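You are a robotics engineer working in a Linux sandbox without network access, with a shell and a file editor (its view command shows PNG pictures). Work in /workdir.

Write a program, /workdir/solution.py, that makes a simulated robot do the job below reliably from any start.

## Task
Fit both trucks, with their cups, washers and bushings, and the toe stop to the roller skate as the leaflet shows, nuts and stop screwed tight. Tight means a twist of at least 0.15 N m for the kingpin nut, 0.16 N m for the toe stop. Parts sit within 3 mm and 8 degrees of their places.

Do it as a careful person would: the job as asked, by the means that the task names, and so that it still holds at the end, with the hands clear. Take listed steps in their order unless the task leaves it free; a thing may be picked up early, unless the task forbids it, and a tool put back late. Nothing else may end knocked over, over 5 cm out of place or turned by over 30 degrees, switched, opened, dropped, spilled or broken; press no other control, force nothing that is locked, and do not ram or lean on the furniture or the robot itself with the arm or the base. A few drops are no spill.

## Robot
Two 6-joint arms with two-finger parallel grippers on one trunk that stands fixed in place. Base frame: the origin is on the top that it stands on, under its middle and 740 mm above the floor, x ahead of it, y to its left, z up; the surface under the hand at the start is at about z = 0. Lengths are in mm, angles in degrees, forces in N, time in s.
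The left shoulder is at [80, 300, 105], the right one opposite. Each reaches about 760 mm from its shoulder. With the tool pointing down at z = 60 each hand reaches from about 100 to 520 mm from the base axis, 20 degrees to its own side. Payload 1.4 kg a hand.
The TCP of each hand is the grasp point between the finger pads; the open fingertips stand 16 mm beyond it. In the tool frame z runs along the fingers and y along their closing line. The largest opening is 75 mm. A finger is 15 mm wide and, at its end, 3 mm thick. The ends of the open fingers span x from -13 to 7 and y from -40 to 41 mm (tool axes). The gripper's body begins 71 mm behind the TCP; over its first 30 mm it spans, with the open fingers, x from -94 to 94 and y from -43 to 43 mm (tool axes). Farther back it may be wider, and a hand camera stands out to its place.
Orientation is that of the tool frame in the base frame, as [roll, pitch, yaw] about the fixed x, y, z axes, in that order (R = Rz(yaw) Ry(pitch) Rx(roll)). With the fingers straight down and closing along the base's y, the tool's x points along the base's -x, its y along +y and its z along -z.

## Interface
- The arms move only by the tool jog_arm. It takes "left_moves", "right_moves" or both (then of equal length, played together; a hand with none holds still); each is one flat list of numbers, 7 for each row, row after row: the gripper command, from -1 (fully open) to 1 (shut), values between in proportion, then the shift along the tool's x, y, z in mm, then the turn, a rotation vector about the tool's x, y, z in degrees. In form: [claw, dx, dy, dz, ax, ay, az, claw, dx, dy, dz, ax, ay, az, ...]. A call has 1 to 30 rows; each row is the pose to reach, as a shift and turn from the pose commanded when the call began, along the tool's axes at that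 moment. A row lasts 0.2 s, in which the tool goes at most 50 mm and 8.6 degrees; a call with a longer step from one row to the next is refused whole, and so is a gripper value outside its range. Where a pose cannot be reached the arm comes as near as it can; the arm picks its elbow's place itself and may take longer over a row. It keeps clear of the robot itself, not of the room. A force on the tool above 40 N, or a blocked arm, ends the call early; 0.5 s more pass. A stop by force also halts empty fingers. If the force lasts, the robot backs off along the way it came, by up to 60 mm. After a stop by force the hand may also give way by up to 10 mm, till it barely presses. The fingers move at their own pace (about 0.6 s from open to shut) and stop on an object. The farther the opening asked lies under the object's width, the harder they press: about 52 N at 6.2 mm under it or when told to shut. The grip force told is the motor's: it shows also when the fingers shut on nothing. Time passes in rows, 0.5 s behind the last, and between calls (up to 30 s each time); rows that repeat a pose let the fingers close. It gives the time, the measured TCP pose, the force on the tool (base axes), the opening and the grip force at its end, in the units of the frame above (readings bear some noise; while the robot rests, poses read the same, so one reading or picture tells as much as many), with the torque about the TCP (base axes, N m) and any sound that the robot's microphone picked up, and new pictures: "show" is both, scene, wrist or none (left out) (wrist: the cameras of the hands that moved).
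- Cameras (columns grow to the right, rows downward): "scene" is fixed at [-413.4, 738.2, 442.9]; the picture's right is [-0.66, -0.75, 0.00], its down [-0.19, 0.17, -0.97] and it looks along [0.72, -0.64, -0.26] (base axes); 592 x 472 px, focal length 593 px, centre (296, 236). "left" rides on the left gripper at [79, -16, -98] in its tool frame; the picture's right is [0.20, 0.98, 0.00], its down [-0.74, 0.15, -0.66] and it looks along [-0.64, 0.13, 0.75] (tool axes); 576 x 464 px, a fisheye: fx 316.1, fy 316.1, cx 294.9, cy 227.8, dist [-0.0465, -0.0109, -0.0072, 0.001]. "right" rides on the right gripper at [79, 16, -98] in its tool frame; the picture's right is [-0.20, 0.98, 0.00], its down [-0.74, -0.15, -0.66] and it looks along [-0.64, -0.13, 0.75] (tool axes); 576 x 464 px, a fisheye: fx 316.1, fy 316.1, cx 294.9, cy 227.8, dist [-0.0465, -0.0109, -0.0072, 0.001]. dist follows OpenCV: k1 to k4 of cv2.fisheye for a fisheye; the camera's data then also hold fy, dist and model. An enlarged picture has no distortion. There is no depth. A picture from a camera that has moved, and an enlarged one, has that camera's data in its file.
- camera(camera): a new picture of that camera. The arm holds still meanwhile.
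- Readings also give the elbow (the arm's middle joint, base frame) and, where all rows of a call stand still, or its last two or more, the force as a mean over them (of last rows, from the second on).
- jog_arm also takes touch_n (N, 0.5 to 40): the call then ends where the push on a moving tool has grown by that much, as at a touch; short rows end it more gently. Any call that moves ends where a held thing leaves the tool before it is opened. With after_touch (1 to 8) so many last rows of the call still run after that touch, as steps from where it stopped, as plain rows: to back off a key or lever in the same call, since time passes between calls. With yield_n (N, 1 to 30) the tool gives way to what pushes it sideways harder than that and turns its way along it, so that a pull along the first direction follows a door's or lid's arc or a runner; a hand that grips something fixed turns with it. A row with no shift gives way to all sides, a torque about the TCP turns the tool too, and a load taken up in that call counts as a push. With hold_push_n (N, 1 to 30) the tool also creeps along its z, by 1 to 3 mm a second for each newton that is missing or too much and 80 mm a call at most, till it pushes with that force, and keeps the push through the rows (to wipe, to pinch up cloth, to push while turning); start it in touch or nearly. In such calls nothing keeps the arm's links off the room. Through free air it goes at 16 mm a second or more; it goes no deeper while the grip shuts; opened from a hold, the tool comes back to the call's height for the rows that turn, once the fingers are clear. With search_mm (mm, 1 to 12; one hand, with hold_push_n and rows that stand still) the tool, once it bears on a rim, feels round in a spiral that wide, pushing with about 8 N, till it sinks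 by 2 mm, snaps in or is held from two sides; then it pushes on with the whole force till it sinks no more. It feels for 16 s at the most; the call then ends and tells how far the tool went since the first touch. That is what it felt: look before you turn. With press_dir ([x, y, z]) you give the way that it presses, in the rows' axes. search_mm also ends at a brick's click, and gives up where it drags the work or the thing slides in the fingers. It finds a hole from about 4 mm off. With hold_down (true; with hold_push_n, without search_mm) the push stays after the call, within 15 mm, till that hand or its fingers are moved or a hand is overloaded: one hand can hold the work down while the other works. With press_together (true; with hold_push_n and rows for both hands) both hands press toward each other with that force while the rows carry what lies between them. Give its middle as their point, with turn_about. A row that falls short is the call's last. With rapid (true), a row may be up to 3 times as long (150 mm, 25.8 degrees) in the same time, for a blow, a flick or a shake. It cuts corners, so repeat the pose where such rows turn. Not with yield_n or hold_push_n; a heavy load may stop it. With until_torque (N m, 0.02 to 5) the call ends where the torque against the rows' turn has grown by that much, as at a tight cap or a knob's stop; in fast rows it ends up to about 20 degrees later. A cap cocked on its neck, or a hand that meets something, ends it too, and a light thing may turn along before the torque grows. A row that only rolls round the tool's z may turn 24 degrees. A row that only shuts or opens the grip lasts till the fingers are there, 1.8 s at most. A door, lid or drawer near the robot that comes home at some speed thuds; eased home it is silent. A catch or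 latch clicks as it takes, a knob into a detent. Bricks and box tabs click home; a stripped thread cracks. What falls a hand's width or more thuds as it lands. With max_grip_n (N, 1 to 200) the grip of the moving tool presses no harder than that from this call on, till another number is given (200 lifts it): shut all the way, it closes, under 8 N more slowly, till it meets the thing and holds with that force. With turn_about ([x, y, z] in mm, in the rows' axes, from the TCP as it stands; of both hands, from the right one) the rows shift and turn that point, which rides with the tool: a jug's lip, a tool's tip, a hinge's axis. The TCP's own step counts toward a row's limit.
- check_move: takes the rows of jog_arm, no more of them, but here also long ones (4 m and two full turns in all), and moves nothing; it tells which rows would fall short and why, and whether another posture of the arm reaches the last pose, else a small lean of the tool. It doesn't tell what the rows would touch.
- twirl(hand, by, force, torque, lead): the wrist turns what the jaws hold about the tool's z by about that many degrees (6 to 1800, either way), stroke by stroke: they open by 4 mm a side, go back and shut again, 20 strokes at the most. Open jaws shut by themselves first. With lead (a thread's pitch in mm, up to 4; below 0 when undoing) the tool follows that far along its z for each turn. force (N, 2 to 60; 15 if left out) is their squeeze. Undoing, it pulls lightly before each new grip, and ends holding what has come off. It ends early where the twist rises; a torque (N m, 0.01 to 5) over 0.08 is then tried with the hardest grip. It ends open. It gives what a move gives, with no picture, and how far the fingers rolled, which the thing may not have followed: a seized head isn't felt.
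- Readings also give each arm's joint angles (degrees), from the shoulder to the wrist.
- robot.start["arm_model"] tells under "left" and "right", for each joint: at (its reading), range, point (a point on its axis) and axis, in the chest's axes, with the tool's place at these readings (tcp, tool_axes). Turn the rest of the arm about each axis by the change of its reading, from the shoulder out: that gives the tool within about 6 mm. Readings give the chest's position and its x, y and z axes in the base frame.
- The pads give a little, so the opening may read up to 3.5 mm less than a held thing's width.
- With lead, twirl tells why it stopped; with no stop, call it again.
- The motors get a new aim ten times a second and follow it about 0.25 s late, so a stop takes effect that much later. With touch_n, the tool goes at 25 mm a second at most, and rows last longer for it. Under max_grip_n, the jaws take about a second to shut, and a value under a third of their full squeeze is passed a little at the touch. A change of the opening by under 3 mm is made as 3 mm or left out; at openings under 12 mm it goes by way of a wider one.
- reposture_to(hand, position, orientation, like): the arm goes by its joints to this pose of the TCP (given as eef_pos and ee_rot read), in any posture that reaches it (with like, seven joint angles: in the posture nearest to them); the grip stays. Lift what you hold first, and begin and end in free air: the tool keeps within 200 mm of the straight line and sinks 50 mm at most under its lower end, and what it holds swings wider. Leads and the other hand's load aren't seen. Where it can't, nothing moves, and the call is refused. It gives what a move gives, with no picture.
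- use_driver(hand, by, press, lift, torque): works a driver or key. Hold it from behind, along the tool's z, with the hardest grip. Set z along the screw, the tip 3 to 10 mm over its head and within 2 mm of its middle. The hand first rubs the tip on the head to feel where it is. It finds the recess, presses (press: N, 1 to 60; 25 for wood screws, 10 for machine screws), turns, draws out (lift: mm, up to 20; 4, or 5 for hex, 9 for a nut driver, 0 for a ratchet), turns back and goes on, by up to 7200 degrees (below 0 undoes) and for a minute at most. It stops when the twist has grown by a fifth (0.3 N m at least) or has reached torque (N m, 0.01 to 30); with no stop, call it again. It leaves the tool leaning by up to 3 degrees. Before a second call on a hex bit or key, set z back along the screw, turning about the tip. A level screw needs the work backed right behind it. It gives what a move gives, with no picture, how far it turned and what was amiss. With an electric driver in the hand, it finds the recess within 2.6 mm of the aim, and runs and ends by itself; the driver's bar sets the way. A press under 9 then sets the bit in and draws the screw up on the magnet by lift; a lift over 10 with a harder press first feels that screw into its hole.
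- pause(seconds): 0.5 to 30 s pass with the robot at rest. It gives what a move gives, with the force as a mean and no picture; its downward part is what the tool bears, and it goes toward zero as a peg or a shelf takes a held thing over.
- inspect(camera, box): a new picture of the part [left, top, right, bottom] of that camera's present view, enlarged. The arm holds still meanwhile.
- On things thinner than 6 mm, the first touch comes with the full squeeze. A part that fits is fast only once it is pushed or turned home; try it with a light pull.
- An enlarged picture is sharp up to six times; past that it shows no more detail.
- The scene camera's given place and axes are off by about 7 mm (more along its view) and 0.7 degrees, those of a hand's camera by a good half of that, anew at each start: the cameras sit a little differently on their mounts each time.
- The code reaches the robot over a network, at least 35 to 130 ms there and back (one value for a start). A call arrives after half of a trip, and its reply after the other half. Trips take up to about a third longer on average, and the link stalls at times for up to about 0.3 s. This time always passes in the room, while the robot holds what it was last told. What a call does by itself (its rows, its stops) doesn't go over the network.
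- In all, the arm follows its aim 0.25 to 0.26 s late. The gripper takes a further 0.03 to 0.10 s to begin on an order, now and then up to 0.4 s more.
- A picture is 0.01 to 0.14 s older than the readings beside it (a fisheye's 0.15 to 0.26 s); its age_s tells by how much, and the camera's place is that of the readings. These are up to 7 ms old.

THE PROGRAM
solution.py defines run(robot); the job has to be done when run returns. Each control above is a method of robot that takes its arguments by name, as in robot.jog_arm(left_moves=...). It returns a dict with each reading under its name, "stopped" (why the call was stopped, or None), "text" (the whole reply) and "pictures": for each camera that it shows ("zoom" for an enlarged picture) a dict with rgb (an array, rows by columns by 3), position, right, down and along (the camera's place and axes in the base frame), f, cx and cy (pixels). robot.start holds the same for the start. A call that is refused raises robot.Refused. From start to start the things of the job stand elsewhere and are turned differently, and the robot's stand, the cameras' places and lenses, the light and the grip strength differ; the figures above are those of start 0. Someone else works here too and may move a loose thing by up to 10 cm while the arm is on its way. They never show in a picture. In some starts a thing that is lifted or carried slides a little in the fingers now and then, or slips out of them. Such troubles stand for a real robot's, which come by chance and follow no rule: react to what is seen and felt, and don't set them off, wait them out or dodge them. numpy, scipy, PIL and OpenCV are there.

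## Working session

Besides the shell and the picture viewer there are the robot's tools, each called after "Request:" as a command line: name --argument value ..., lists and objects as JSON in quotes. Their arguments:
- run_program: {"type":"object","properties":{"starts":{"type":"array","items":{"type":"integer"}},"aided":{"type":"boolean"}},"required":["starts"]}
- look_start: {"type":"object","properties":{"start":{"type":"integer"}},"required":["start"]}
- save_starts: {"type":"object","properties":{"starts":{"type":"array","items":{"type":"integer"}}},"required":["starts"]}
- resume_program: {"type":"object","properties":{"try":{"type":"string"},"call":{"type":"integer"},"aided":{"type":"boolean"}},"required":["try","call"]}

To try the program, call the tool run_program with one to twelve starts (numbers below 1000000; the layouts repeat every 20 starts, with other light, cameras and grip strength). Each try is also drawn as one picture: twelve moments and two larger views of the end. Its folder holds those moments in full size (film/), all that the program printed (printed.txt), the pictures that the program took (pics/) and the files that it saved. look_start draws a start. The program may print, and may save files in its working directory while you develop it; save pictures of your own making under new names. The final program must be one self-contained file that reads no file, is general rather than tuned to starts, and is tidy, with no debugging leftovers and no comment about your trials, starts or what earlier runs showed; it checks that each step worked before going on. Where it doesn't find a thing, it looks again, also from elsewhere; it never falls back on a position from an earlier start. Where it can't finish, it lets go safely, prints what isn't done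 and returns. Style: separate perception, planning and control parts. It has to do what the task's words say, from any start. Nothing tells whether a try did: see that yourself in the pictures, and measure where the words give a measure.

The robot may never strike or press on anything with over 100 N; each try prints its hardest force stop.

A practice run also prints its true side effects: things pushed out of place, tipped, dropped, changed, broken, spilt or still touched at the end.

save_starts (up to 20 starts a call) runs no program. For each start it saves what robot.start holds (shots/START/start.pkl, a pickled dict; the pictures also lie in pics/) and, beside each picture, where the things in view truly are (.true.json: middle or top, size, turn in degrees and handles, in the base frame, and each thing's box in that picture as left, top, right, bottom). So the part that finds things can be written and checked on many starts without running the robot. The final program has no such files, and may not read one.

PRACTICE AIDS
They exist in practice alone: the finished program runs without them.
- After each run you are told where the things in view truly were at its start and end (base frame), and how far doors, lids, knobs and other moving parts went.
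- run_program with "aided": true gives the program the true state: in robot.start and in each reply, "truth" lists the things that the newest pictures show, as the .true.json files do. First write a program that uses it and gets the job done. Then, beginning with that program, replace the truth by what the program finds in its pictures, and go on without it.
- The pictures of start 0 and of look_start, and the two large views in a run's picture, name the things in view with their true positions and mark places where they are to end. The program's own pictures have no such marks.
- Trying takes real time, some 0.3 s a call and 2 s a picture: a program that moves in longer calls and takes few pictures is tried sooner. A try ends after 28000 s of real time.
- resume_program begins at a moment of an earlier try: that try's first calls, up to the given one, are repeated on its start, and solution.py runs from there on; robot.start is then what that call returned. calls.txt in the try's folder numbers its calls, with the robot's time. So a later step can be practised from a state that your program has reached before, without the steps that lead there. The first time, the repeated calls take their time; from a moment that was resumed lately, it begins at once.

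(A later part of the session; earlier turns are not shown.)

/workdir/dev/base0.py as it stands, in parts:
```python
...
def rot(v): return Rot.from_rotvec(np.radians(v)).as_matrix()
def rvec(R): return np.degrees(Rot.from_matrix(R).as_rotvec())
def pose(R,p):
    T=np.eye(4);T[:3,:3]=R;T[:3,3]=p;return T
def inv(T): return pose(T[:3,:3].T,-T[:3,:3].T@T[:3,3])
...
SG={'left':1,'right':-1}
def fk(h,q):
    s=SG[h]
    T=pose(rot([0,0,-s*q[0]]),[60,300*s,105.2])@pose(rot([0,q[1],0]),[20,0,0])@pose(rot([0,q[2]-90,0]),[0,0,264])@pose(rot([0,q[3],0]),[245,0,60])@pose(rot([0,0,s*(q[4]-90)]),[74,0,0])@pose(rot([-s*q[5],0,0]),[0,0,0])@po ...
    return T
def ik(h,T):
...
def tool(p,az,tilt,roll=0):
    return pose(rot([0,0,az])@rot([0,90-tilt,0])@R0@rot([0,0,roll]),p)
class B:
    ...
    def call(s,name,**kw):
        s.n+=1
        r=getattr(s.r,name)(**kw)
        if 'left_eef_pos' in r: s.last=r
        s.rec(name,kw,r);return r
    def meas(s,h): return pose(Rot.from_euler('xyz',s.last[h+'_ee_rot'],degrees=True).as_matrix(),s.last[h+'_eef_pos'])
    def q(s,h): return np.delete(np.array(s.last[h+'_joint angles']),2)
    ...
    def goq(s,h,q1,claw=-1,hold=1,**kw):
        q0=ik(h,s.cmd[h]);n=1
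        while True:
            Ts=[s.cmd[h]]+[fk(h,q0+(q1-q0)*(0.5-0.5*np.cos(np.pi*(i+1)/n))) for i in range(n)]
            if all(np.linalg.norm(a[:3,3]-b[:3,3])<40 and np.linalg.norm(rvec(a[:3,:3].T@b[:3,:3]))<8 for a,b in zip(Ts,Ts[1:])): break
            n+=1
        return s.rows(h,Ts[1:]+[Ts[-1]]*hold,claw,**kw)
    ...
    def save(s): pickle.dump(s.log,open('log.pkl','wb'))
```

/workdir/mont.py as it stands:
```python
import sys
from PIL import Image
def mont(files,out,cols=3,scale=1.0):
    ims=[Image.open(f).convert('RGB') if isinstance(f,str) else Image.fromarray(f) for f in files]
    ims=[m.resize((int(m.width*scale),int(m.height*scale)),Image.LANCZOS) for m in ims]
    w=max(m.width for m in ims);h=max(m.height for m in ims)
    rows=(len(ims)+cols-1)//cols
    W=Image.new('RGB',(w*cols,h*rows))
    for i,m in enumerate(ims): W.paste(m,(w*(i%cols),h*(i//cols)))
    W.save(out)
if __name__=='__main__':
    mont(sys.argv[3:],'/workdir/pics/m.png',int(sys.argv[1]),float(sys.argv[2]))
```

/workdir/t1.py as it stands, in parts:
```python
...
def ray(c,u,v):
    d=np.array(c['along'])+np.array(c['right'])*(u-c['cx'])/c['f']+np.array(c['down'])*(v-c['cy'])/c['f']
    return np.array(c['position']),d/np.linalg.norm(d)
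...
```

```bash
cd /workdir && ls runs/005_start5/pics/*.png | tail -n +4 | xargs python3 mont.py 4 0.85; ls runs/005_start5/pics/*.png | xargs -n1 basename | tr '\n' ' '; python3 - <<'EOF'
import pickle
L=pickle.load(open('/workdir/runs/005_start5/log.pkl','rb'))
for e in L:
    if 'zoom' in e['pics']: print(e['n'],e['kw'],e['pics'])
for t in L[11]['r']['truth']:
    if 'roller' in t['name']: print(t)
EOF
```

```text
000_left.png 000_right.png 000_scene.png 005_left.png 007_left.png 010_left.png 012_left.png 014_left.png 015_zoom.png 016_zoom.png 019_left.png 020_zoom.png 023_right.png 026_right.png 028_right.png 030_right.png 14 {'camera': 'left', 'box': [150, 0, 438, 232]} {'zoom': {'position': array([264.8, 113.9, 322.5]), 'right': array([ 0.5104,  0.8501, -0.1303]), 'down': array([0.2116, 0.0228, 0.9771]), 'along': array([ 0.8335, -0.5263, -0.1682]), 'f': 432.1, 'cx': 290.1, 'cy': 513.0, 'age_s': 0.212}}
15 {'camera': 'scene', 'box': [150, 30, 450, 270]} {'zoom': {'position': array([ 157.3, 1012.6,  401.6]), 'right': array([-0.9798, -0.2   ,  0.    ]), 'down': array([-0.0452,  0.2215, -0.9741]), 'along': array([ 0.1948, -0.9544, -0.2261]), 'f': 1122.4, 'cx': 288.1, 'cy': 405.1, 'age_s': 0.04}}
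18 {'camera': 'left', 'box': [220, 140, 364, 256]} {'zoom': {'position': array([266. , 112.8, 323.5]), 'right': array([ 0.5086,  0.8509, -0.1313]), 'down': array([0.2108, 0.0247, 0.9772]), 'along': array([ 0.8349, -0.5247, -0.1667]), 'f': 1201.6, 'cx': 299.9, 'cy': 408.6, 'age_s': 0.219}}
```

View /workdir/pics/m.png

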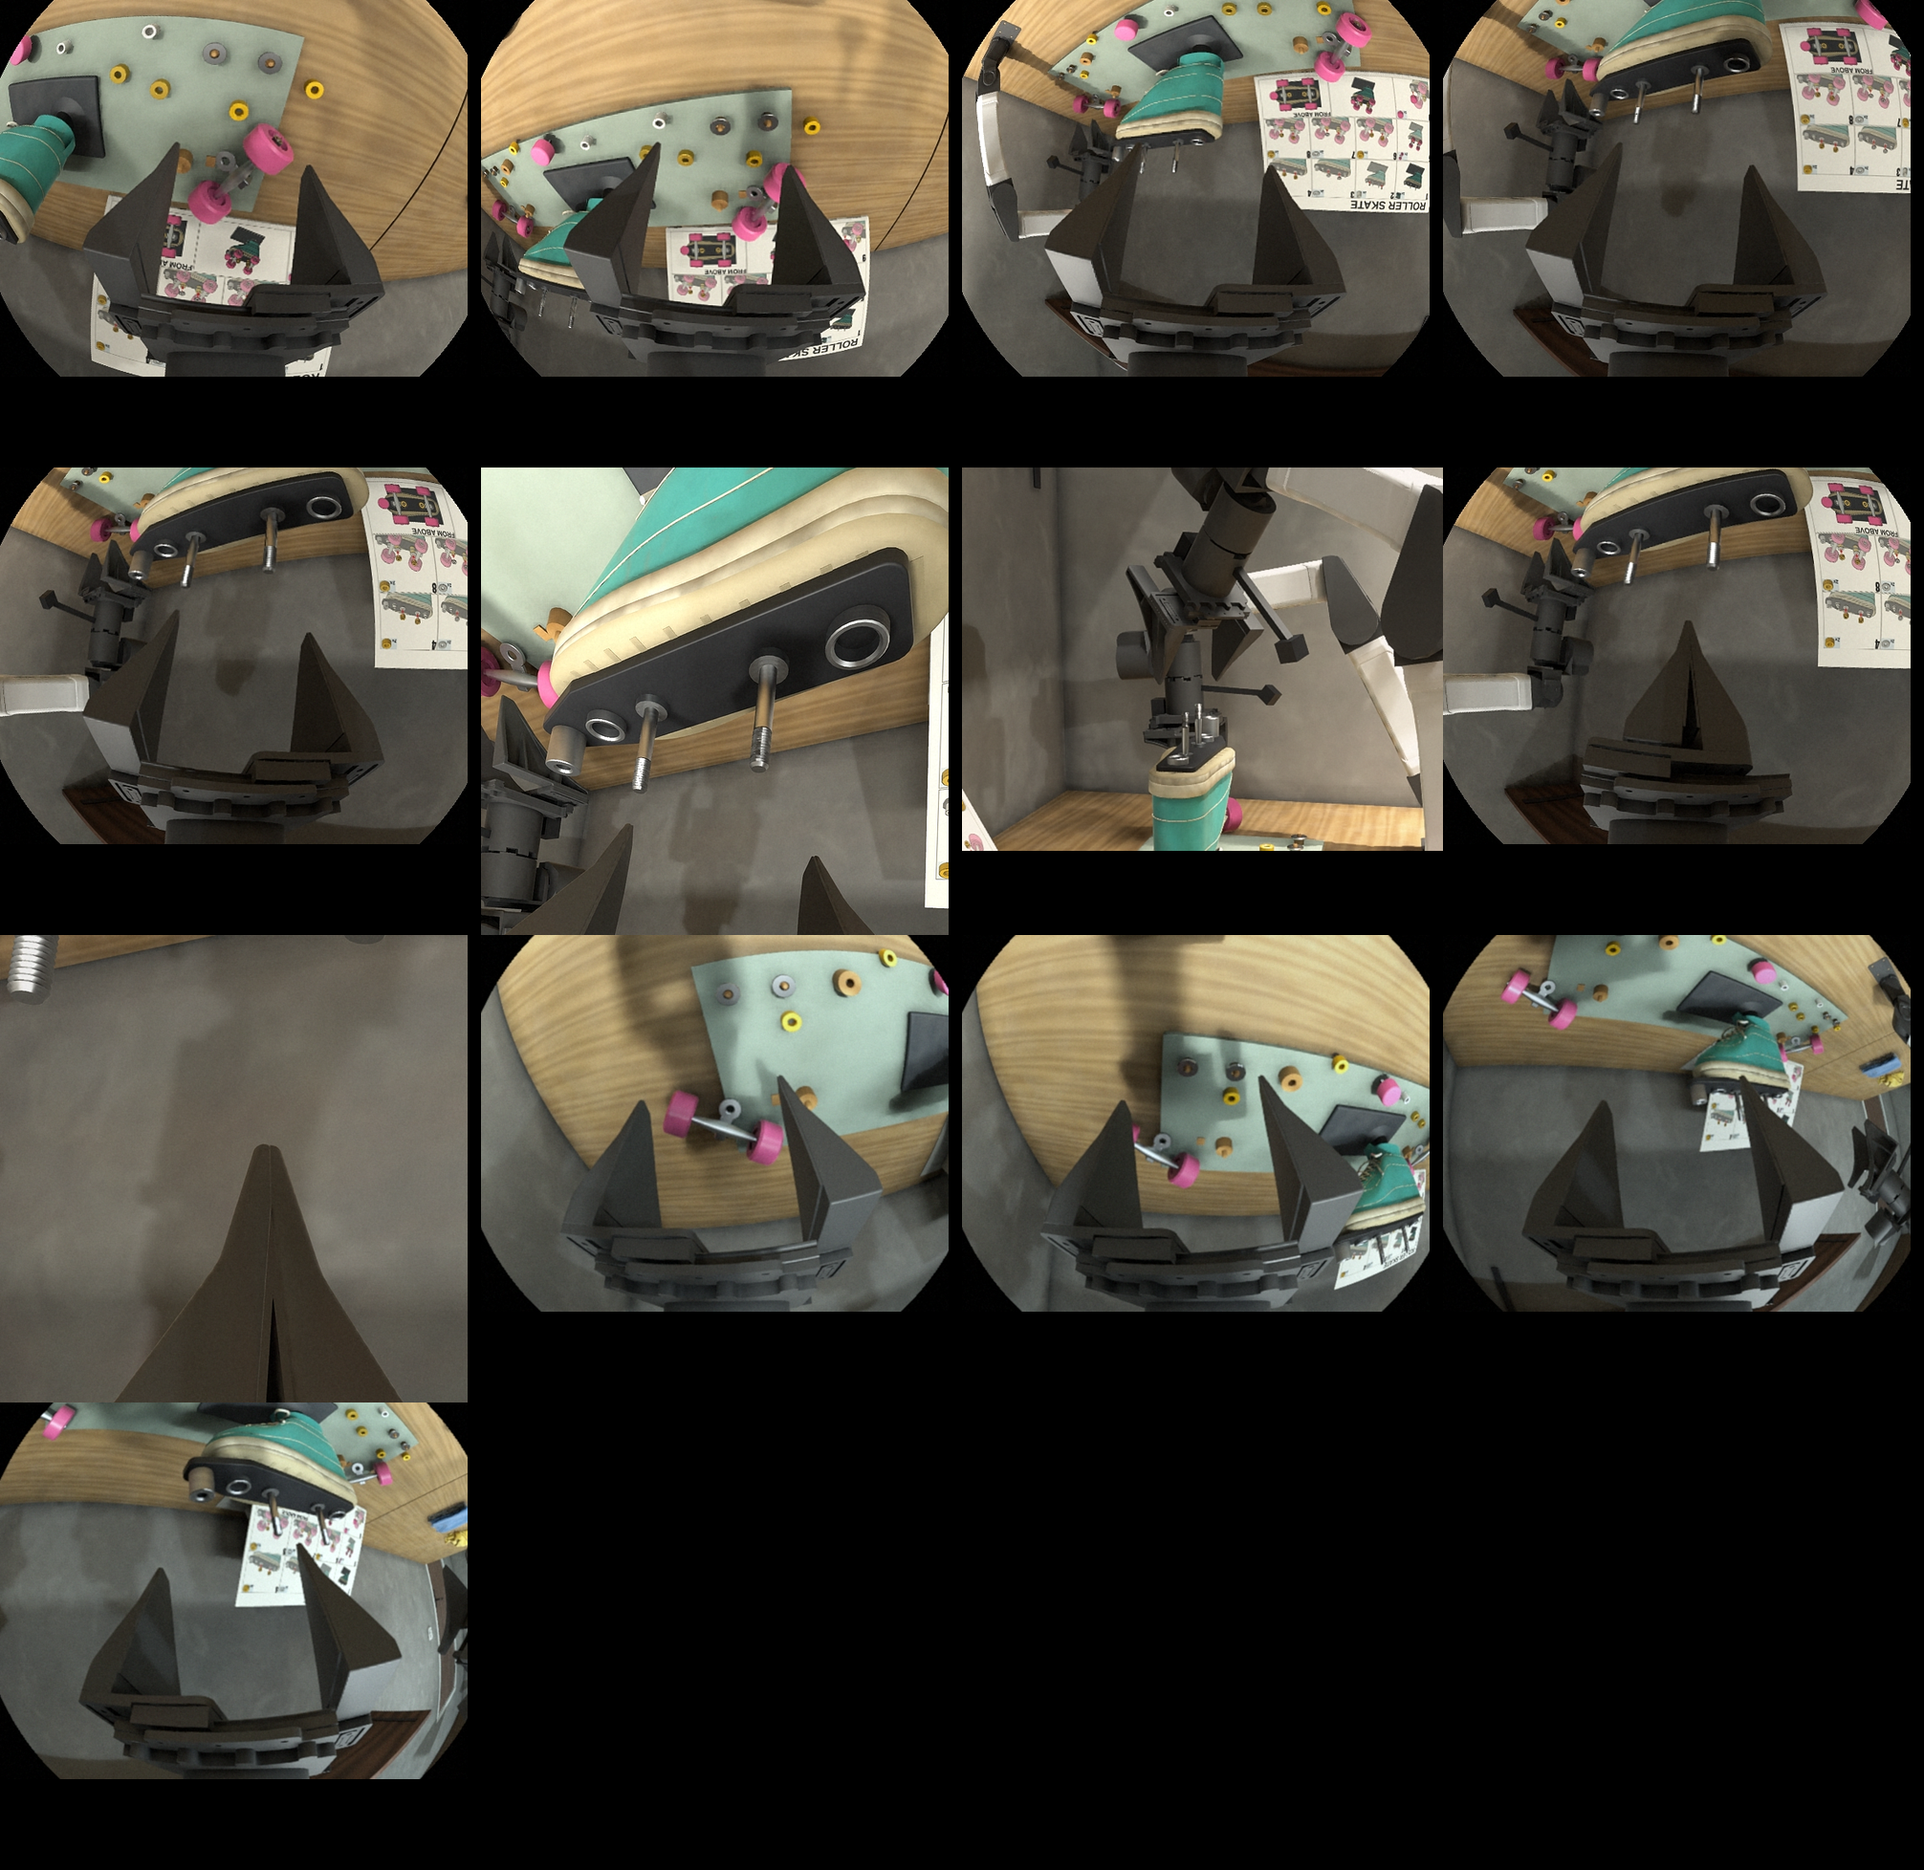

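```bash
cd /workdir && cat >> dev/base0.py <<'EOF'
def campose(p): return pose(np.array([p['right'],p['down'],p['along']]).T,p['position'])
def ortho(T):
    U,_,V=np.linalg.svd(T[:3,:3]);return pose(U@V,T[:3,3])
def fish(p,X):
    X=np.atleast_2d(X);r=np.hypot(X[:,0],X[:,1])+1e-12;t=np.arctan2(r,X[:,2]);k=p['dist']
    d=t*(1+k[0]*t**2+k[1]*t**4+k[2]*t**6+k[3]*t**8)/r
    return np.c_[p['cx']+p['f']*d*X[:,0],p['cy']+p['fy']*d*X[:,1]]
def mount(st,h):
    return inv(pose(Rot.from_euler('xyz',st[h+'_ee_rot'],degrees=True).as_matrix(),st[h+'_eef_pos']))@ortho(campose(st['pictures'][h]))
def align(a,b):
    a=np.array(a)/np.linalg.norm(a);b=np.array(b)/np.linalg.norm(b);c=np.cross(a,b);n=np.linalg.norm(c)
    return rot(c/max(n,1e-12)*np.degrees(np.arctan2(n,a@b)))
HP=np.array([[x,y,z] for y in (-43,0,43) for x,z in ((0,16),(-30,-20),(-94,-71),(6,-71),(0,-30))]+[[x,y,z] for x in (40,65,100) for y in (-30,30) for z in (-80,-125)]+[[-44+x,y,z] for x in (-32,32) for y in (-32,32) for z in (-120,-160,-200)],float)
def clear(T,sk):
    P=HP@T[:3,:3].T+T[:3,3]
    d=np.linalg.norm(np.maximum(0,np.abs(P-[sk[0],sk[1]-10,126])-[50,125,126]),axis=1)
    lf=np.maximum(sk[1]+20-P[:,1],((sk[0]+135+P[:,2]*0.45)-P[:,0])*.9)
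    bs=np.minimum(np.hypot(P[:,0]-60,abs(P[:,1])-300)-60,np.hypot(P[:,0]+20,P[:,1])-60)
    return min(d.min(),P[:,2].min()-55,lf.min(),bs.min())
def lookpose(h,M,c,t,sk,ups=(24,30,18)):
    best=None
    for up in ups:
      for side in (0,-15,15):
        d=rot([up,0,0])@rot([0,side,0])@[0,0,1.];v=np.array(t,float)-c;v/=np.linalg.norm(v)
        for a in range(0,360,10):
            T=pose(rot(v*a)@align(d,v),c)@inv(M);q=ik(h,T)
            if q is None or clear(T,sk)<15: continue
            m=min((q-[-148,-88,2,-88,2,-118]).min(),([173,118,175,88,178,118]-q).min())
            if m<3: continue
            cost=abs(q[4]-90)+0.5*abs(q[5])+abs(side)+abs(up-24)*2
            if best is None or cost<best[0]: best=(cost,T)
    return None if best is None else best[1]
def zoom(b,h,X,rad):
    p=b.r.start['pictures'][h];C=b.meas(h)@mount(b.r.start,h);x=(inv(C)@np.r_[X,1])[:3]
    u=fish(p,x)[0];w=p['f']*rad/np.linalg.norm(x)
    box=[int(max(0,u[0]-w)),int(max(0,u[1]-w)),int(min(576,u[0]+w)),int(min(464,u[1]+w))]
    return b.call('inspect',camera=h,box=box)
def safego(b,h,T,sk,**kw):
    q0=ik(h,b.cmd[h]);q1=ik(h,T)
    def ok(a,c): return min(clear(fk(h,a+(c-a)*t),sk) for t in np.linspace(0.05,1,25))>10
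    if not ok(q0,q1):
        for v in (tool([200,220*SG[h],320],-30*SG[h],45),tool([260,300*SG[h],165],0,5),tool([250,300*SG[h],350],0,50)):
            qv=ik(h,v)
            if ok(q0,qv) and ok(qv,q1): b.goq(h,qv,hold=0);break
        else: return None
    return b.goq(h,q1,hold=2,**kw)
EOF
cat dev/base0.py > solution.py; cat >> solution.py <<'EOF'
def run(robot):
    b=B(robot);sk=(368,16);rng=np.random.default_rng(0)
    M={h:mount(robot.start,h) for h in SG}
    def view(h,t,az,el,d,rads,ups=(24,30,18)):
        c=np.array(t)+d*np.array([np.cos(np.radians(az))*np.cos(np.radians(el)),np.sin(np.radians(az))*np.cos(np.radians(el)),np.sin(np.radians(el))])
        T=lookpose(h,M[h],c,t,sk,ups)
        if T is None or safego(b,h,T,sk) is None: print('no',h,t,az,el);return
        b.call('camera',camera=h)
        for r in rads: zoom(b,h,t,r)
    try:
      for h in SG:
        s=SG[h]
        for az,el in ((180,85),(180,50),(180,25),(120,40),(240,40),(90,30),(270,45),(90,60),(270,70)):
            view(h,[413,253 if s>0 else -227,32],az,el,190,[90])
        for az,el in ((180,10),(180,30),(180,50),(135,10),(135,30),(135,50),(100,15),(100,40),(135,60)):
            view(h,[368,10,215],az*s,el,200,[125])
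        for t in ([[240,44,18],[273,96,20],[275,218,18],[273,263,23]] if s>0 else [[261,-34,31],[219,-263,10],[273,-157,25]]):
            for el in (70,35):
                view(h,t,135*s,el,190,[35])
        n=0
        while n<22:
            T=tool([rng.uniform(170,330),s*rng.uniform(60,380),rng.uniform(90,180)],rng.uniform(-180,180),rng.uniform(0,40),rng.uniform(-180,180))
            if ik(h,T) is None or clear(T,sk)<20: continue
            C=T@M[h];v=C[:3,:3]@rot([22,0,0])@[0,0,1];X=C[:3,3]-v*C[2,3]/v[2]
            if v[2]>-0.3 or not(240<X[0]<450 and abs(X[1]-18)<300): continue
            if safego(b,h,T,sk) is None: continue
            b.call('camera',camera=h);n+=1
        safego(b,h,tool([260,300*s,165],0,5),sk)
      for az,tilt,roll in ((0,40,0),(-90,60,0),(-90,80,90)):
        T=tool([220,90,300],az,tilt,roll)
        if ik('left',T) is None: print('nog');continue
        safego(b,'left',T,sk,claw=-0.3)
        t=(T@[-20,0,-50,1])[:3]
        for a,el in ((-90,0),(-120,25)):
            view('right',t,a,el,260,[150,70],ups=(10,18,24))
        safego(b,'right',tool([260,-300,165],0,5),sk)
    finally: b.save()
EOF
```

```text
(no output)
```

Request:
run_program --starts '[2]' --aided true

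```text
start 2: the program ran to its end; ended at 350 s after 177 calls; force stops 0; side effects: none; picture: runs/006_start2/film.png
truly, at the start (base frame, mm): pivot cup middle [273.0, 96.0, 20.0], turned 69.0 degrees; cushion washer middle [273.0, 263.0, 23.0], turned -90.0 degrees; yellow bushing middle [275.0, 218.0, 18.0], turned 66.0 degrees; skate truck middle [413.0, 253.0, 32.0], turned 90.0 degrees; yellow bushing middle [328.0, 339.0, 18.0], turned 39.0 degrees; cushion washer middle [273.0, 318.0, 23.0], turned -90.0 degrees; pivot cup middle [285.0, -95.0, 20.0], turned -113.0 degrees; cushion washer middle [273.0, -227.0, 23.0], turned -90.0 degrees; yellow bushing middle [426.0, -349.0, 6.0], turned 151.0 degrees; skate truck middle [413.0, -227.0, 32.0], turned -90.0 degrees; yellow bushing middle [219.0, -263.0, 10.0], turned 102.0 degrees; cushion washer middle [273.0, -282.0, 23.0], turned -90.0 degrees; kingpin nut middle [240.0, 44.0, 18.0], turned -85.0 degrees; kingpin nut middle [258.0, 158.0, 18.0], turned -23.0 degrees; toe stop middle [261.0, -34.0, 31.0], turned 54.0 degrees; right wheel of the rear truck middle [358.0, 264.0, 42.0], turned to -0.0 degrees (shut 0.0, open 360.0)
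truly, at the end (base frame, mm): pivot cup middle [273.0, 96.0, 20.0], turned 69.0 degrees; cushion washer middle [273.0, 263.0, 23.0], turned -90.0 degrees; skate truck middle [413.0, 253.0, 32.0], turned 90.0 degrees; yellow bushing middle [328.0, 339.0, 18.0], turned 39.0 degrees; cushion washer middle [273.0, 318.0, 23.0], turned -90.0 degrees; pivot cup middle [285.0, -95.0, 20.0], turned -113.0 degrees; cushion washer middle [273.0, -227.0, 23.0], turned -90.0 degrees; yellow bushing middle [426.0, -349.0, 6.0], turned 151.0 degrees; skate truck middle [413.0, -227.0, 32.0], turned -90.0 degrees; yellow bushing middle [219.0, -263.0, 10.0], turned 102.0 degrees; cushion washer middle [273.0, -282.0, 23.0], turned -90.0 degrees; kingpin nut middle [240.0, 44.0, 18.0], turned -85.0 degrees; kingpin nut middle [258.0, 158.0, 18.0], turned -23.0 degrees; toe stop middle [261.0, -34.0, 31.0], turned 54.0 degrees; left wheel of the front truck middle [358.0, -238.0, 42.0], turned to -0.0 degrees (shut 0.0, open 360.0); right wheel of the front truck middle [468.0, -238.0, 42.0], turned to -0.0 degrees (shut 0.0, open 360.0)
truly, parts that move: right wheel of the rear truck turns from 0 (shut) to 360 (open) degrees: -0 at the start, -0 to -0 on the way, -0 at the end; left wheel of the rear truck turns from 0 (shut) to 360 (open) degrees: -0 at the start, -0 to -0 on the way, -0 at the end; left wheel of the front truck turns from 0 (shut) to 360 (open) degrees: -0 at the start, -0 to -0 on the way, -0 at the end; right wheel of the front truck turns from 0 (shut) to 360 (open) degrees: -0 at the start, -0 to -0 on the way, -0 at the end
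no left [413, 253, 32] 240 40
no left [413, 253, 32] 270 45
no left [368, 10, 215] 180 10
no left [368, 10, 215] 180 30
no left [368, 10, 215] 180 50
no left [368, 10, 215] 135 10
no left [368, 10, 215] 135 30
no left [368, 10, 215] 135 50
no left [368, 10, 215] 100 15
no left [368, 10, 215] 100 40
no left [368, 10, 215] 135 60
no left [240, 44, 18] 135 70
no left [240, 44, 18] 135 35
no left [273, 96, 20] 135 70
no left [273, 96, 20] 135 35
no right [413, -227, 32] 120 40
no right [413, -227, 32] 90 30
no right [413, -227, 32] 90 60
no right [368, 10, 215] -180 10
no right [368, 10, 215] -180 30
no right [368, 10, 215] -180 50
no right [368, 10, 215] -135 10
no right [368, 10, 215] -135 30
no right [368, 10, 215] -135 50
no right [368, 10, 215] -100 15
no right [368, 10, 215] -100 40
no right [368, 10, 215] -135 60
no right [261, -34, 31] -135 70
no right [261, -34, 31] -135 35
no right [219, -263, 10] -135 35
no right [273, -157, 25] -135 35
nog
no right [220.   123.3  342.32] -90 0
no right [200.   139.24 308.68] -90 0
```

```bash
cd /workdir && ls runs/006_start2/pics/*zoom.png | xargs -n1 basename | tr '\n' ' '; ls runs/006_start2/pics/*zoom.png | xargs python3 mont.py 6 0.56
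```

```text
003_zoom.png 007_zoom.png 010_zoom.png 014_zoom.png 017_zoom.png 021_zoom.png 025_zoom.png 029_zoom.png 032_zoom.png 036_zoom.png 039_zoom.png 110_zoom.png 113_zoom.png 117_zoom.png 120_zoom.png 123_zoom.png 126_zoom.png 131_zoom.png 134_zoom.png 202_zoom.png 203_zoom.png 209_zoom.png 210_zoom.png 
```

View /workdir/pics/m.png

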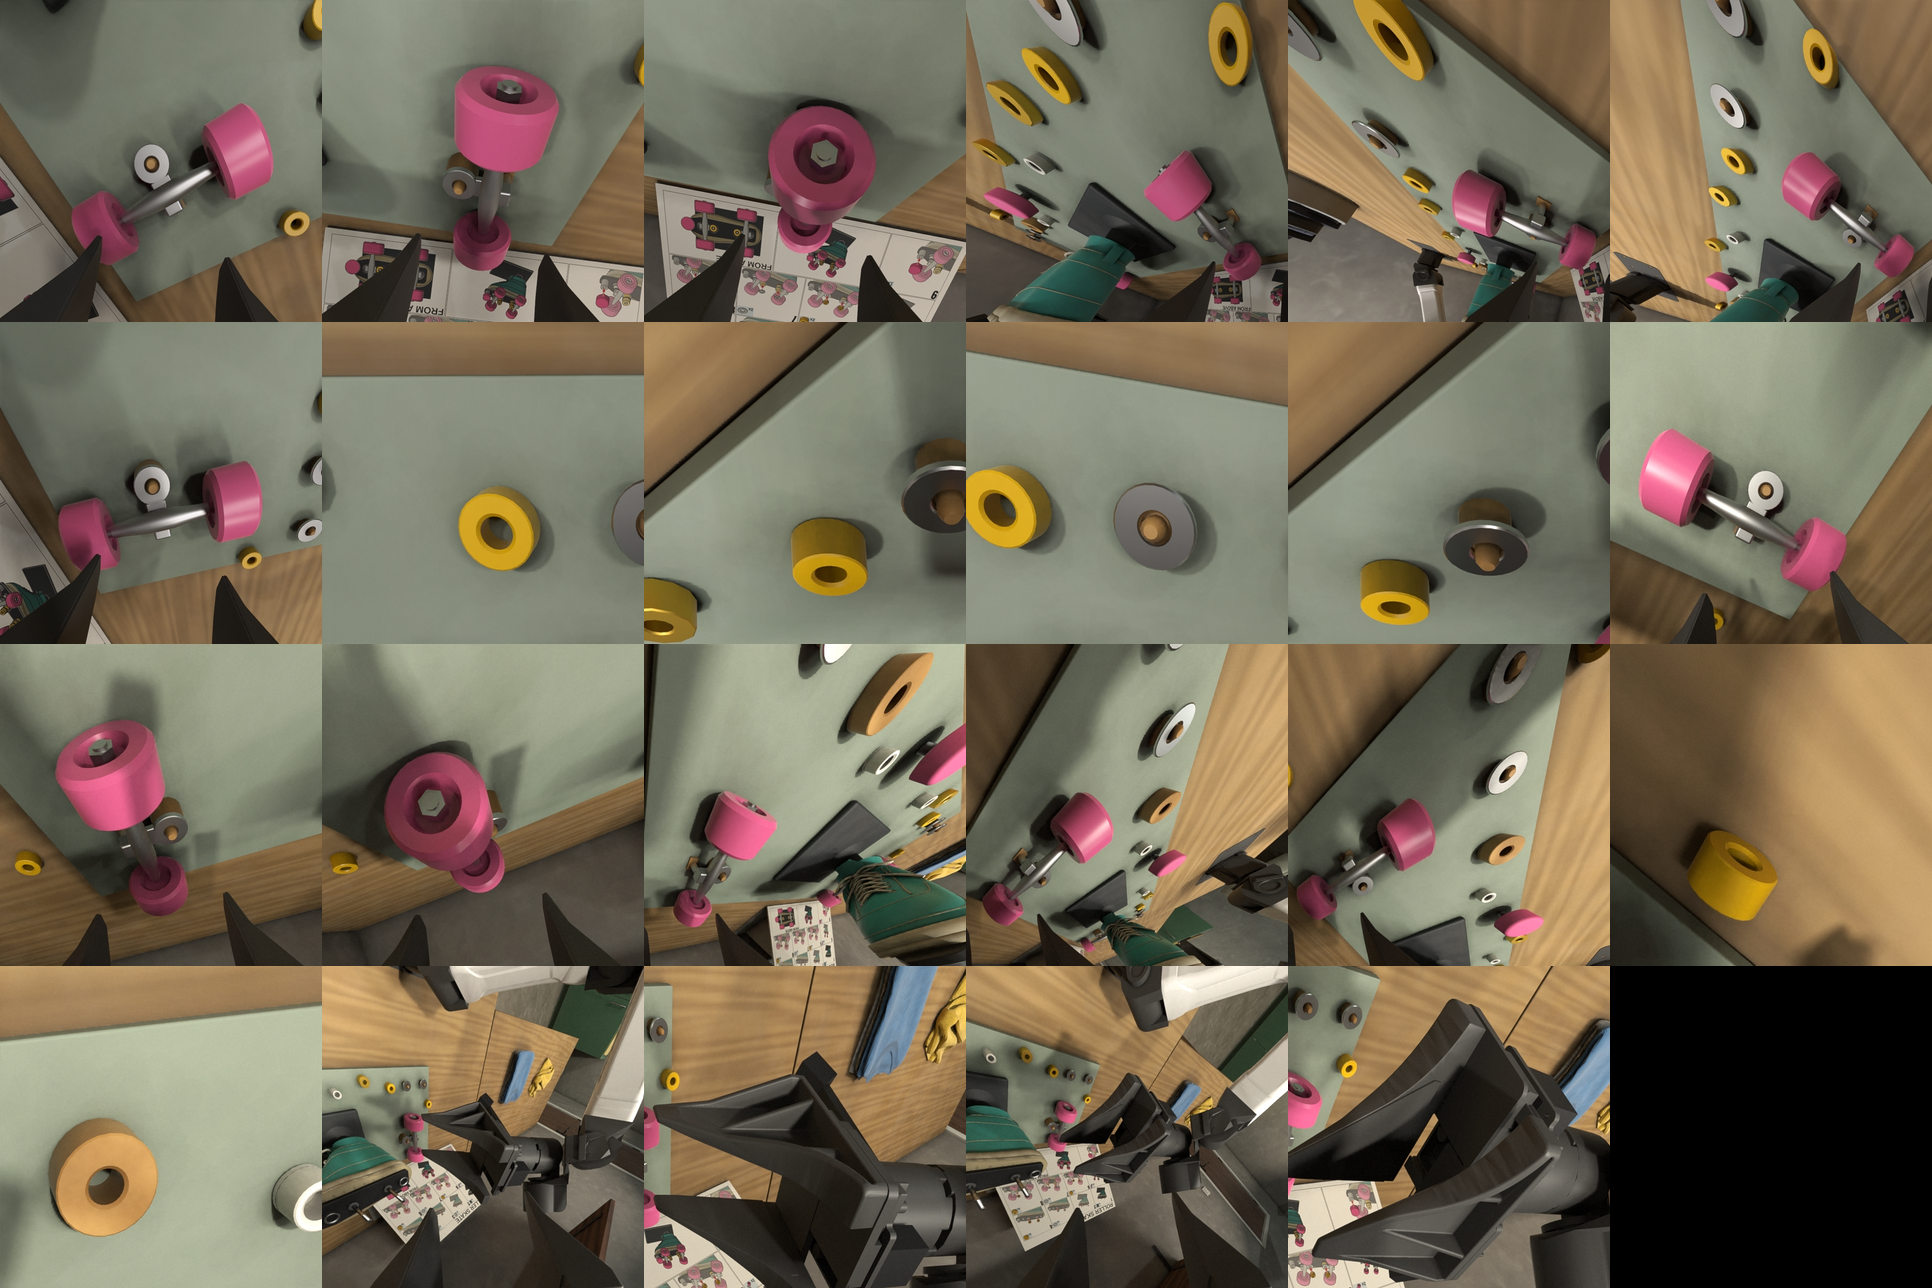

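```bash
cd /workdir && cat > t5.py <<'EOF'
exec(open('t1.py').read().split("c3=")[0])
def at(f,u,v,z):
    o,d=ray(json.load(open(f)),u,v);return o+d*(z-o[2])/d[2]
z7='runs/002_start3/pics/007_zoom.json';z8='runs/002_start3/pics/008_zoom.json';z6='runs/002_start3/pics/006_zoom.json'
off=(at(z7,464,1280-944,24.5)-[273,-332,24.5]+at(z8,755-592,1283-944,24.5)-[273,213,24.5])/2
print(off, at(z7,464,1280-944,24.5)-[273,-332,24.5])
for n,f,u,v,z in (('corner',z7,536,1331-944,12),('far edge',z7,5,1011-944,12),('right edge',z7,385,1000-944,12),('holder',z7,241,1346-944,28),('peg',z7,238,1078-944,30),('pad',z7,291,1072-944,14),('pegL',z8,730-592,1059-944,30),('padL',z8,677-592,1086-944,14),('stand fl',z8,895-592,993-944,20),('stand nl',z8,952-592,1163-944,20),('stand nr',z6,1620-1184,835-472,20),('far',z8,630-592,974-944,12)):
    print(n,at(f,u,v,z)-off-[368,-32,0])
EOF
python3 t5.py; python3 mont.py 3 1.1 runs/006_start2/pics/{110,025,007,039,203,210}_zoom.png
```

```text
[-6.22 -6.88  0.  ] [-4.46 -5.87  0.  ]
corner [-126.72 -328.26   12.  ]
far edge [ 128.56 -133.1    12.  ]
right edge [  73.15 -332.99   12.  ]
holder [ -93.4  -174.76   28.  ]
peg [  46.04 -230.87   30.  ]
pad [  47.2  -265.97   14.  ]
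pegL [ 43.21 221.24  30.  ]
padL [ 41.95 257.57  14.  ]
stand fl [ 59.13 109.56  20.  ]
stand nl [-59.25 109.03  20.  ]
stand nr [-58.87 -78.94  20.  ]
far [125.81 267.39  12.  ]
```

View /workdir/pics/m.png

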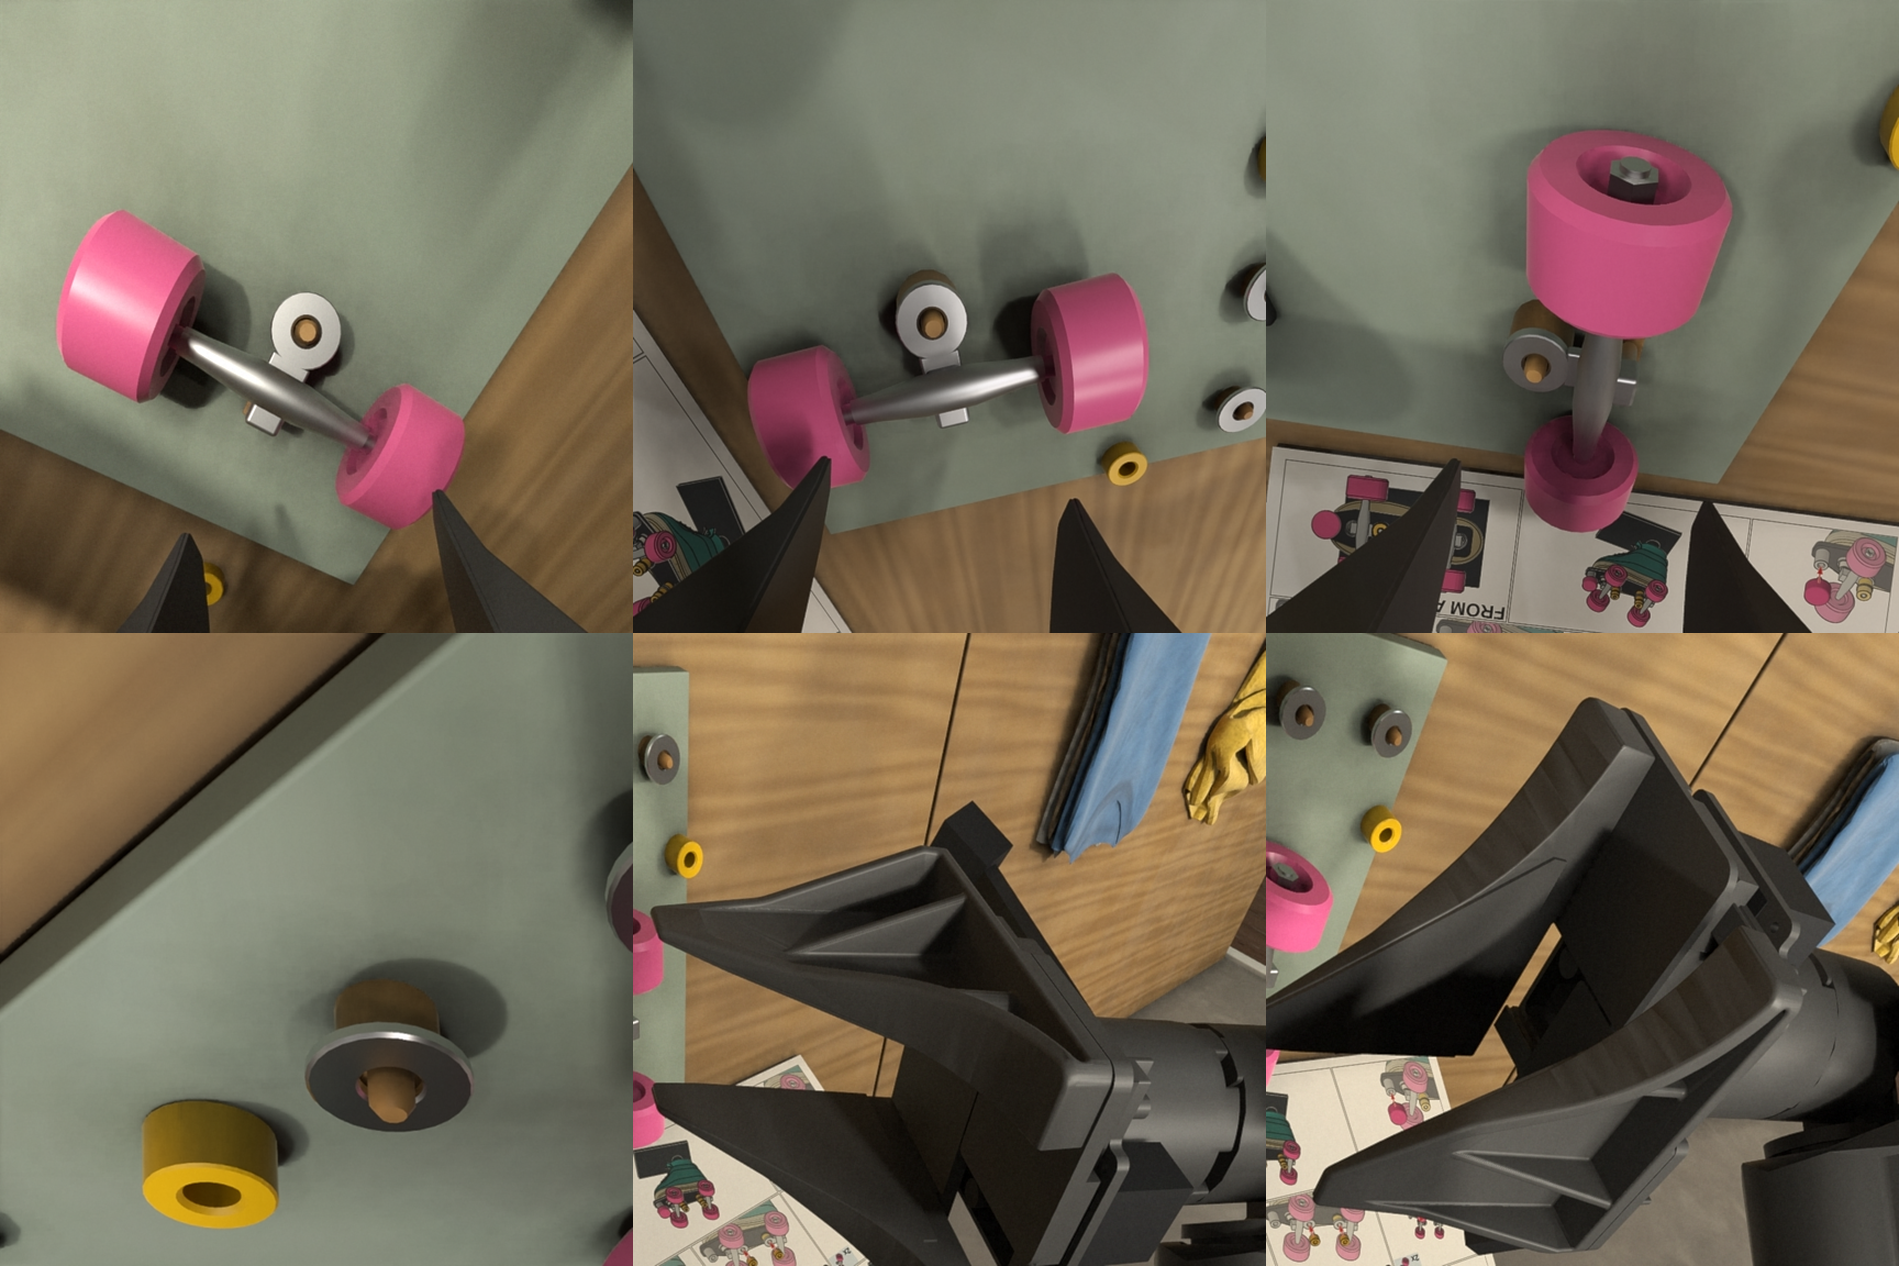

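```bash
cd /workdir && cat > t6.py <<'EOF'
import sys;sys.path.insert(0,'dev')
from base0 import *
import cv2,glob,json
from scipy.optimize import least_squares
L=pickle.load(open('runs/006_start2/log.pkl','rb'))
files=sorted(f for f in glob.glob('runs/006_start2/pics/*.png') if '000_' not in f)
E=[e for e in L[1:] if e['pics']];print(len(E),len(files))
Y=np.array([[275,218,18],[328,339,18],[426,-349,6],[219,-263,10.5],[240,44,17.5],[258,158,17.5]]);P=np.array([[358,264,42],[468,264,42],[358,-228,42],[468,-228,42],[261,-34,42]],float)
P[2:4,1]=-238
for t in L[-1]['r']['truth']+L[30]['r']['truth']:
    if 'roller' in t['name']: print(t)
out=[]
for e,f in zip(E,files):
    h=list(e['pics'])[0]
    if h=='zoom': continue
    p=e['pics'][h];im=cv2.GaussianBlur(cv2.imread(f)[...,::-1].astype(np.float32),(0,0),0.8)+6
    rg=np.log(im[...,0]/im[...,1]);gb=np.log(im[...,1]/im[...,2])
    def blobs(m,amin):
        cs,_=cv2.findContours(m.astype(np.uint8),cv2.RETR_EXTERNAL,cv2.CHAIN_APPROX_NONE);o=[]
        for c in cs:
            M=cv2.moments(cv2.convexHull(c))
            if M['m00']>amin and c[:,0,1].min()>1 and c[:,0,0].min()>1 and c[:,0,0].max()<574: o.append([M['m10']/M['m00'],M['m01']/M['m00']])
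        return np.array(o).reshape(-1,2)
    by=blobs((gb>0.95)&(rg<0.45),30);bp=blobs((rg>0.45)&(gb<0),100)
    C=ortho(campose(p))
    def res(x):
        Ci=inv(C@pose(rot(x[:3]),x[3:]));r=[]
        for X,b in ((Y,by),(P,bp)):
            if len(b)==0: continue
            u=fish(p,X@Ci[:3,:3].T+Ci[:3,3]);d=u[:,None]-b[None];k=np.linalg.norm(d,axis=2).argmin(0)
            r.append(d[k,np.arange(len(b))].ravel())
        return np.r_[np.concatenate(r),x[3:]/6,x[:3]/6]
    x=np.zeros(6)
    for sc in (20,6,1.5): x=least_squares(res,x,loss='cauchy',f_scale=sc).x
    r=res(x)[:-6].reshape(-1,2);n=(np.linalg.norm(r,axis=1)<2).sum()
    T=pose(Rot.from_euler('xyz',e['r'][h+'_ee_rot'],degrees=True).as_matrix(),e['r'][h+'_eef_pos']) if h+'_ee_rot' in e['r'] else C@inv(mount(dict(L[0]['r'],pictures=L[0]['pics']),h))
    Tt=C@pose(rot(x[:3]),x[3:])@inv(C)@T
    q=ik(h,T);qt=ik(h,Tt)
    if n>=5: print(f[-13:],n,np.round(q),'rot(tool)',rvec(T[:3,:3].T@Tt[:3,:3]).round(1),'dp',(Tt-T)[:3,3].round(0),'dq',None if qt is None else (qt-q).round(1))
print(e['r'].keys())
EOF
python3 t6.py
```

```text
88 88
/028_left.png 6 [  8.   7. 104.  72.  91.  -2.] rot(tool) [-0.9  1.5  1.2] dp [-2.  3.  1.] dq [ 0.2  0.8 -0.8  1.4  1.  -1. ]
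/031_left.png 5 [  8. -42. 143.  42.  81. -34.] rot(tool) [2.2 3.6 0.7] dp [ 1.  5. -6.] dq [-1.3  4.5 -2.1  2.  -0.5 -2.5]
/044_left.png 6 [-2. 18. 91. 83. 66. -8.] rot(tool) [-0.5  0.7  1.2] dp [-2.  2.  2.] dq [ 0.1 -0.  -0.4  1.   0.6 -1.3]
/052_left.png 6 [ -6.  -9. 100.  86.  84. -21.] rot(tool) [1.5 1.6 1. ] dp [-3.  4. -0.] dq [-1.6  1.2 -0.7  1.7 -0.8 -2.8]
/062_left.png 5 [-11. -19. 115.  73.  71. -79.] rot(tool) [2.4 0.6 0.3] dp [-0.  1. -2.] dq [-0.2  2.3 -1.5  2.   0.1 -1.3]
/070_left.png 7 [ 46. -35. 136.  42. 100.  28.] rot(tool) [-1.2  3.5  1.7] dp [ 2. 11. -6.] dq [-3.3  1.9 -0.9  2.3 -2.4 -3.8]
/074_left.png 6 [ -15.   -9.  114.   84.   63. -100.] rot(tool) [1.7 0.1 0.5] dp [3. 0. 0.] dq [ 0.4  2.  -1.6  1.2  0.3 -0.9]
/088_left.png 9 [ 60. -17. 110.  65.  93.   7.] rot(tool) [-0.5  3.4  1.2] dp [ 5. 13. -1.] dq [-2.4  1.2 -1.2  3.3 -0.7 -3.3]
137_right.png 5 [-30. -17. 113.  85.  62. -77.] rot(tool) [-0.6 -0.9  4.5] dp [-6. -2. -1.] dq [-2.5  0.4  0.2  1.2 -1.   1.5]
164_right.png 5 [  8. -21. 121.  61.  55. -40.] rot(tool) [ 4.8 -2.1  0.3] dp [-33. -15.  23.] dq [ -2.1 -11.3   0.9   6.2   1.6   1. ]
179_right.png 6 [ 31. -30. 124.  65. 109. -75.] rot(tool) [-2.5 -0.7  4.7] dp [-3. -7. -1.] dq [-3.2  1.1 -1.7  2.  -2.5  2.3]
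196_right.png 5 [ 10. -14. 108.  72.  78. -34.] rot(tool) [-1.6  0.4  5. ] dp [-7.  3.  1.] dq [-0.5  0.2 -0.3  1.5 -1.2  4.2]
201_right.png 5 [51.  3. 42. 81. 69. 38.] rot(tool) [-2.   0.7  4.6] dp [-6. -1. -3.] dq [-1.  -4.3  8.4 -4.6 -2.8  4.2]
208_right.png 5 [66.  7. 39. 83. 85. 27.] rot(tool) [-2.   0.8  4.9] dp [-3. -0. -7.] dq [-1.6 -4.1  8.7 -4.8 -3.4  3.9]
dict_keys(['stopped', 'text', '2.49 times; it has an f, cx and cy of its own', 'truth'])
```

```bash
cd /workdir && cat > t7.py <<'EOF'
import cv2,numpy as np,glob
def plot(files,S=300):
    H=np.zeros((S,S,4))
    for f in files:
        im=cv2.GaussianBlur(cv2.imread(f)[...,::-1].astype(np.float32),(0,0),1.0)
        g=cv2.morphologyEx(im.mean(2),cv2.MORPH_GRADIENT,np.ones((5,5)))
        m=(im.mean(2)>18)&(g<14);c=im[m];l=np.log(c+8)
        x=np.clip(((l[:,0]-l[:,1]+0.5)*200).astype(int),0,S-1);y=np.clip(((l[:,1]-l[:,2]+0.7)*100).astype(int),0,S-1)
        np.add.at(H,(y,x),np.c_[c,np.ones(len(c))])
    o=np.where(H[...,3:]>4*len(files)**.5,H[...,:3]/np.maximum(H[...,3:],1),255).astype(np.uint8).copy()
    o[:,100]=0;o[70]=0;o[::4,200]=0;o[170,::4]=0;o[0]=0;o[:,0]=0
    return o
from mont import mont
mont([plot([f'shots/{s}/pics/000_{h}.png']) for s in range(9) for h in('left','right')]+[plot(glob.glob('shots/*/pics/000_[lr]*.png')),plot(glob.glob('runs/006_start2/pics/0*left.png')),plot(glob.glob('runs/006_start2/pics/0*zoom.png')),plot(glob.glob('runs/006_start2/pics/1*right.png')),plot(glob.glob('runs/006_start2/pics/1*zoom.png')),plot(glob.glob('runs/005*/pics/*left.png'))],'pics/m.png',6,0.9)
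for s in range(20):
  o=[]
  for h in ('left','right'):
    im=cv2.GaussianBlur(cv2.imread(f'shots/{s}/pics/000_{h}.png')[:170,:,::-1].astype(np.float32),(0,0),1.5);l=np.log(im+8);rg=l[...,0]-l[...,1];gb=l[...,1]-l[...,2];v=im.mean(2)
    for m in ((rg<-0.0)&(v>40)&(gb>0.03),(gb>0.3)&(gb<0.8)&(v>40),(rg>0.4)&(gb<0)):
        o.append('%5.2f %5.2f %3d'%(np.median(rg[m]),np.median(gb[m]),np.median(v[m])) if m.sum()>50 else ' '*15)
  print(' | '.join(o))
EOF
python3 t7.py
```

```text
-0.09  0.06 102 |  0.24  0.36  90 |  0.71 -0.38 109 | -0.06  0.07 147 |  0.21  0.32 112 |  0.78 -0.39 119
-0.09  0.09 115 |  0.18  0.31  87 |  0.71 -0.36 118 | -0.08  0.09 132 |  0.18  0.33 135 |  0.70 -0.33 139
-0.04  0.13 107 |  0.23  0.34  92 |  0.79 -0.35 118 | -0.04  0.15 163 |  0.22  0.39 128 |  0.60 -0.29 188
-0.04  0.13 147 |  0.22  0.34 112 |  0.77 -0.33 129 | -0.07  0.09 160 |  0.17  0.32 133 |  0.69 -0.34 167
-0.02  0.16 163 |  0.22  0.38 143 |                 | -0.05  0.12 198 |  0.19  0.37 121 |  0.61 -0.25 161
-0.06  0.12 139 |  0.19  0.34 118 |  0.74 -0.31 135 | -0.13  0.07 172 |  0.12  0.33 134 |  0.66 -0.36 118
-0.07  0.09 141 |  0.18  0.32 119 |  0.74 -0.37 142 | -0.08  0.09 153 |  0.17  0.33 140 |  0.70 -0.35 168
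-0.39  0.18  95 |  0.29  0.40 104 |  0.74 -0.20 101 | -0.01  0.15 214 |  0.24  0.39 137 |  0.69 -0.24 172
-0.07  0.07 162 |  0.24  0.36 140 |  0.70 -0.34 168 | -0.10  0.04 175 |  0.17  0.31 140 |  0.64 -0.37 154
-0.05  0.11 142 |  0.20  0.33 130 |  0.77 -0.35 147 | -0.06  0.11 212 |  0.19  0.35 116 |  0.57 -0.28 186
-0.02  0.18 122 |  0.24  0.40  98 |                 | -0.01  0.15 147 |  0.25  0.39 131 |  0.74 -0.28 168
-0.05  0.12 143 |  0.21  0.33 131 |  0.72 -0.32 163 | -0.07  0.10 140 |  0.20  0.35 115 |  0.68 -0.32 127
-0.05  0.12 126 |  0.21  0.34 105 |  0.76 -0.35 137 | -0.04  0.11 155 |  0.22  0.36 135 |  0.76 -0.34 151
-0.04  0.10 115 |  0.22  0.32  91 |  0.75 -0.36 136 | -0.06  0.06 169 |  0.18  0.31 204 |  0.55 -0.39 204
-0.09  0.05 139 |  0.19  0.40  87 |  0.72 -0.42 146 | -0.10  0.06 169 |  0.16  0.31 159 |                
-0.03  0.12 138 |  0.23  0.32 115 |  0.78 -0.35 145 | -0.06  0.08 140 |  0.20  0.33 127 |  0.74 -0.33 110
-0.04  0.12 144 |  0.21  0.33 136 |  0.74 -0.32 149 | -0.01  0.12 152 |  0.26  0.36  98 |                
-0.01  0.18 116 |  0.25  0.38 106 |  0.78 -0.24 108 | -0.04  0.12 127 |  0.22  0.37 105 |  0.73 -0.31 115
-0.04  0.16 107 |  0.23  0.38  80 |  0.74 -0.27 108 | -0.01  0.15 163 |  0.25  0.38 167 |  0.69 -0.22 173
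-0.06  0.12 130 |  0.21  0.33 101 |  0.76 -0.29 101 | -0.02  0.12 132 |  0.24  0.38 110 |  0.80 -0.35 121
```

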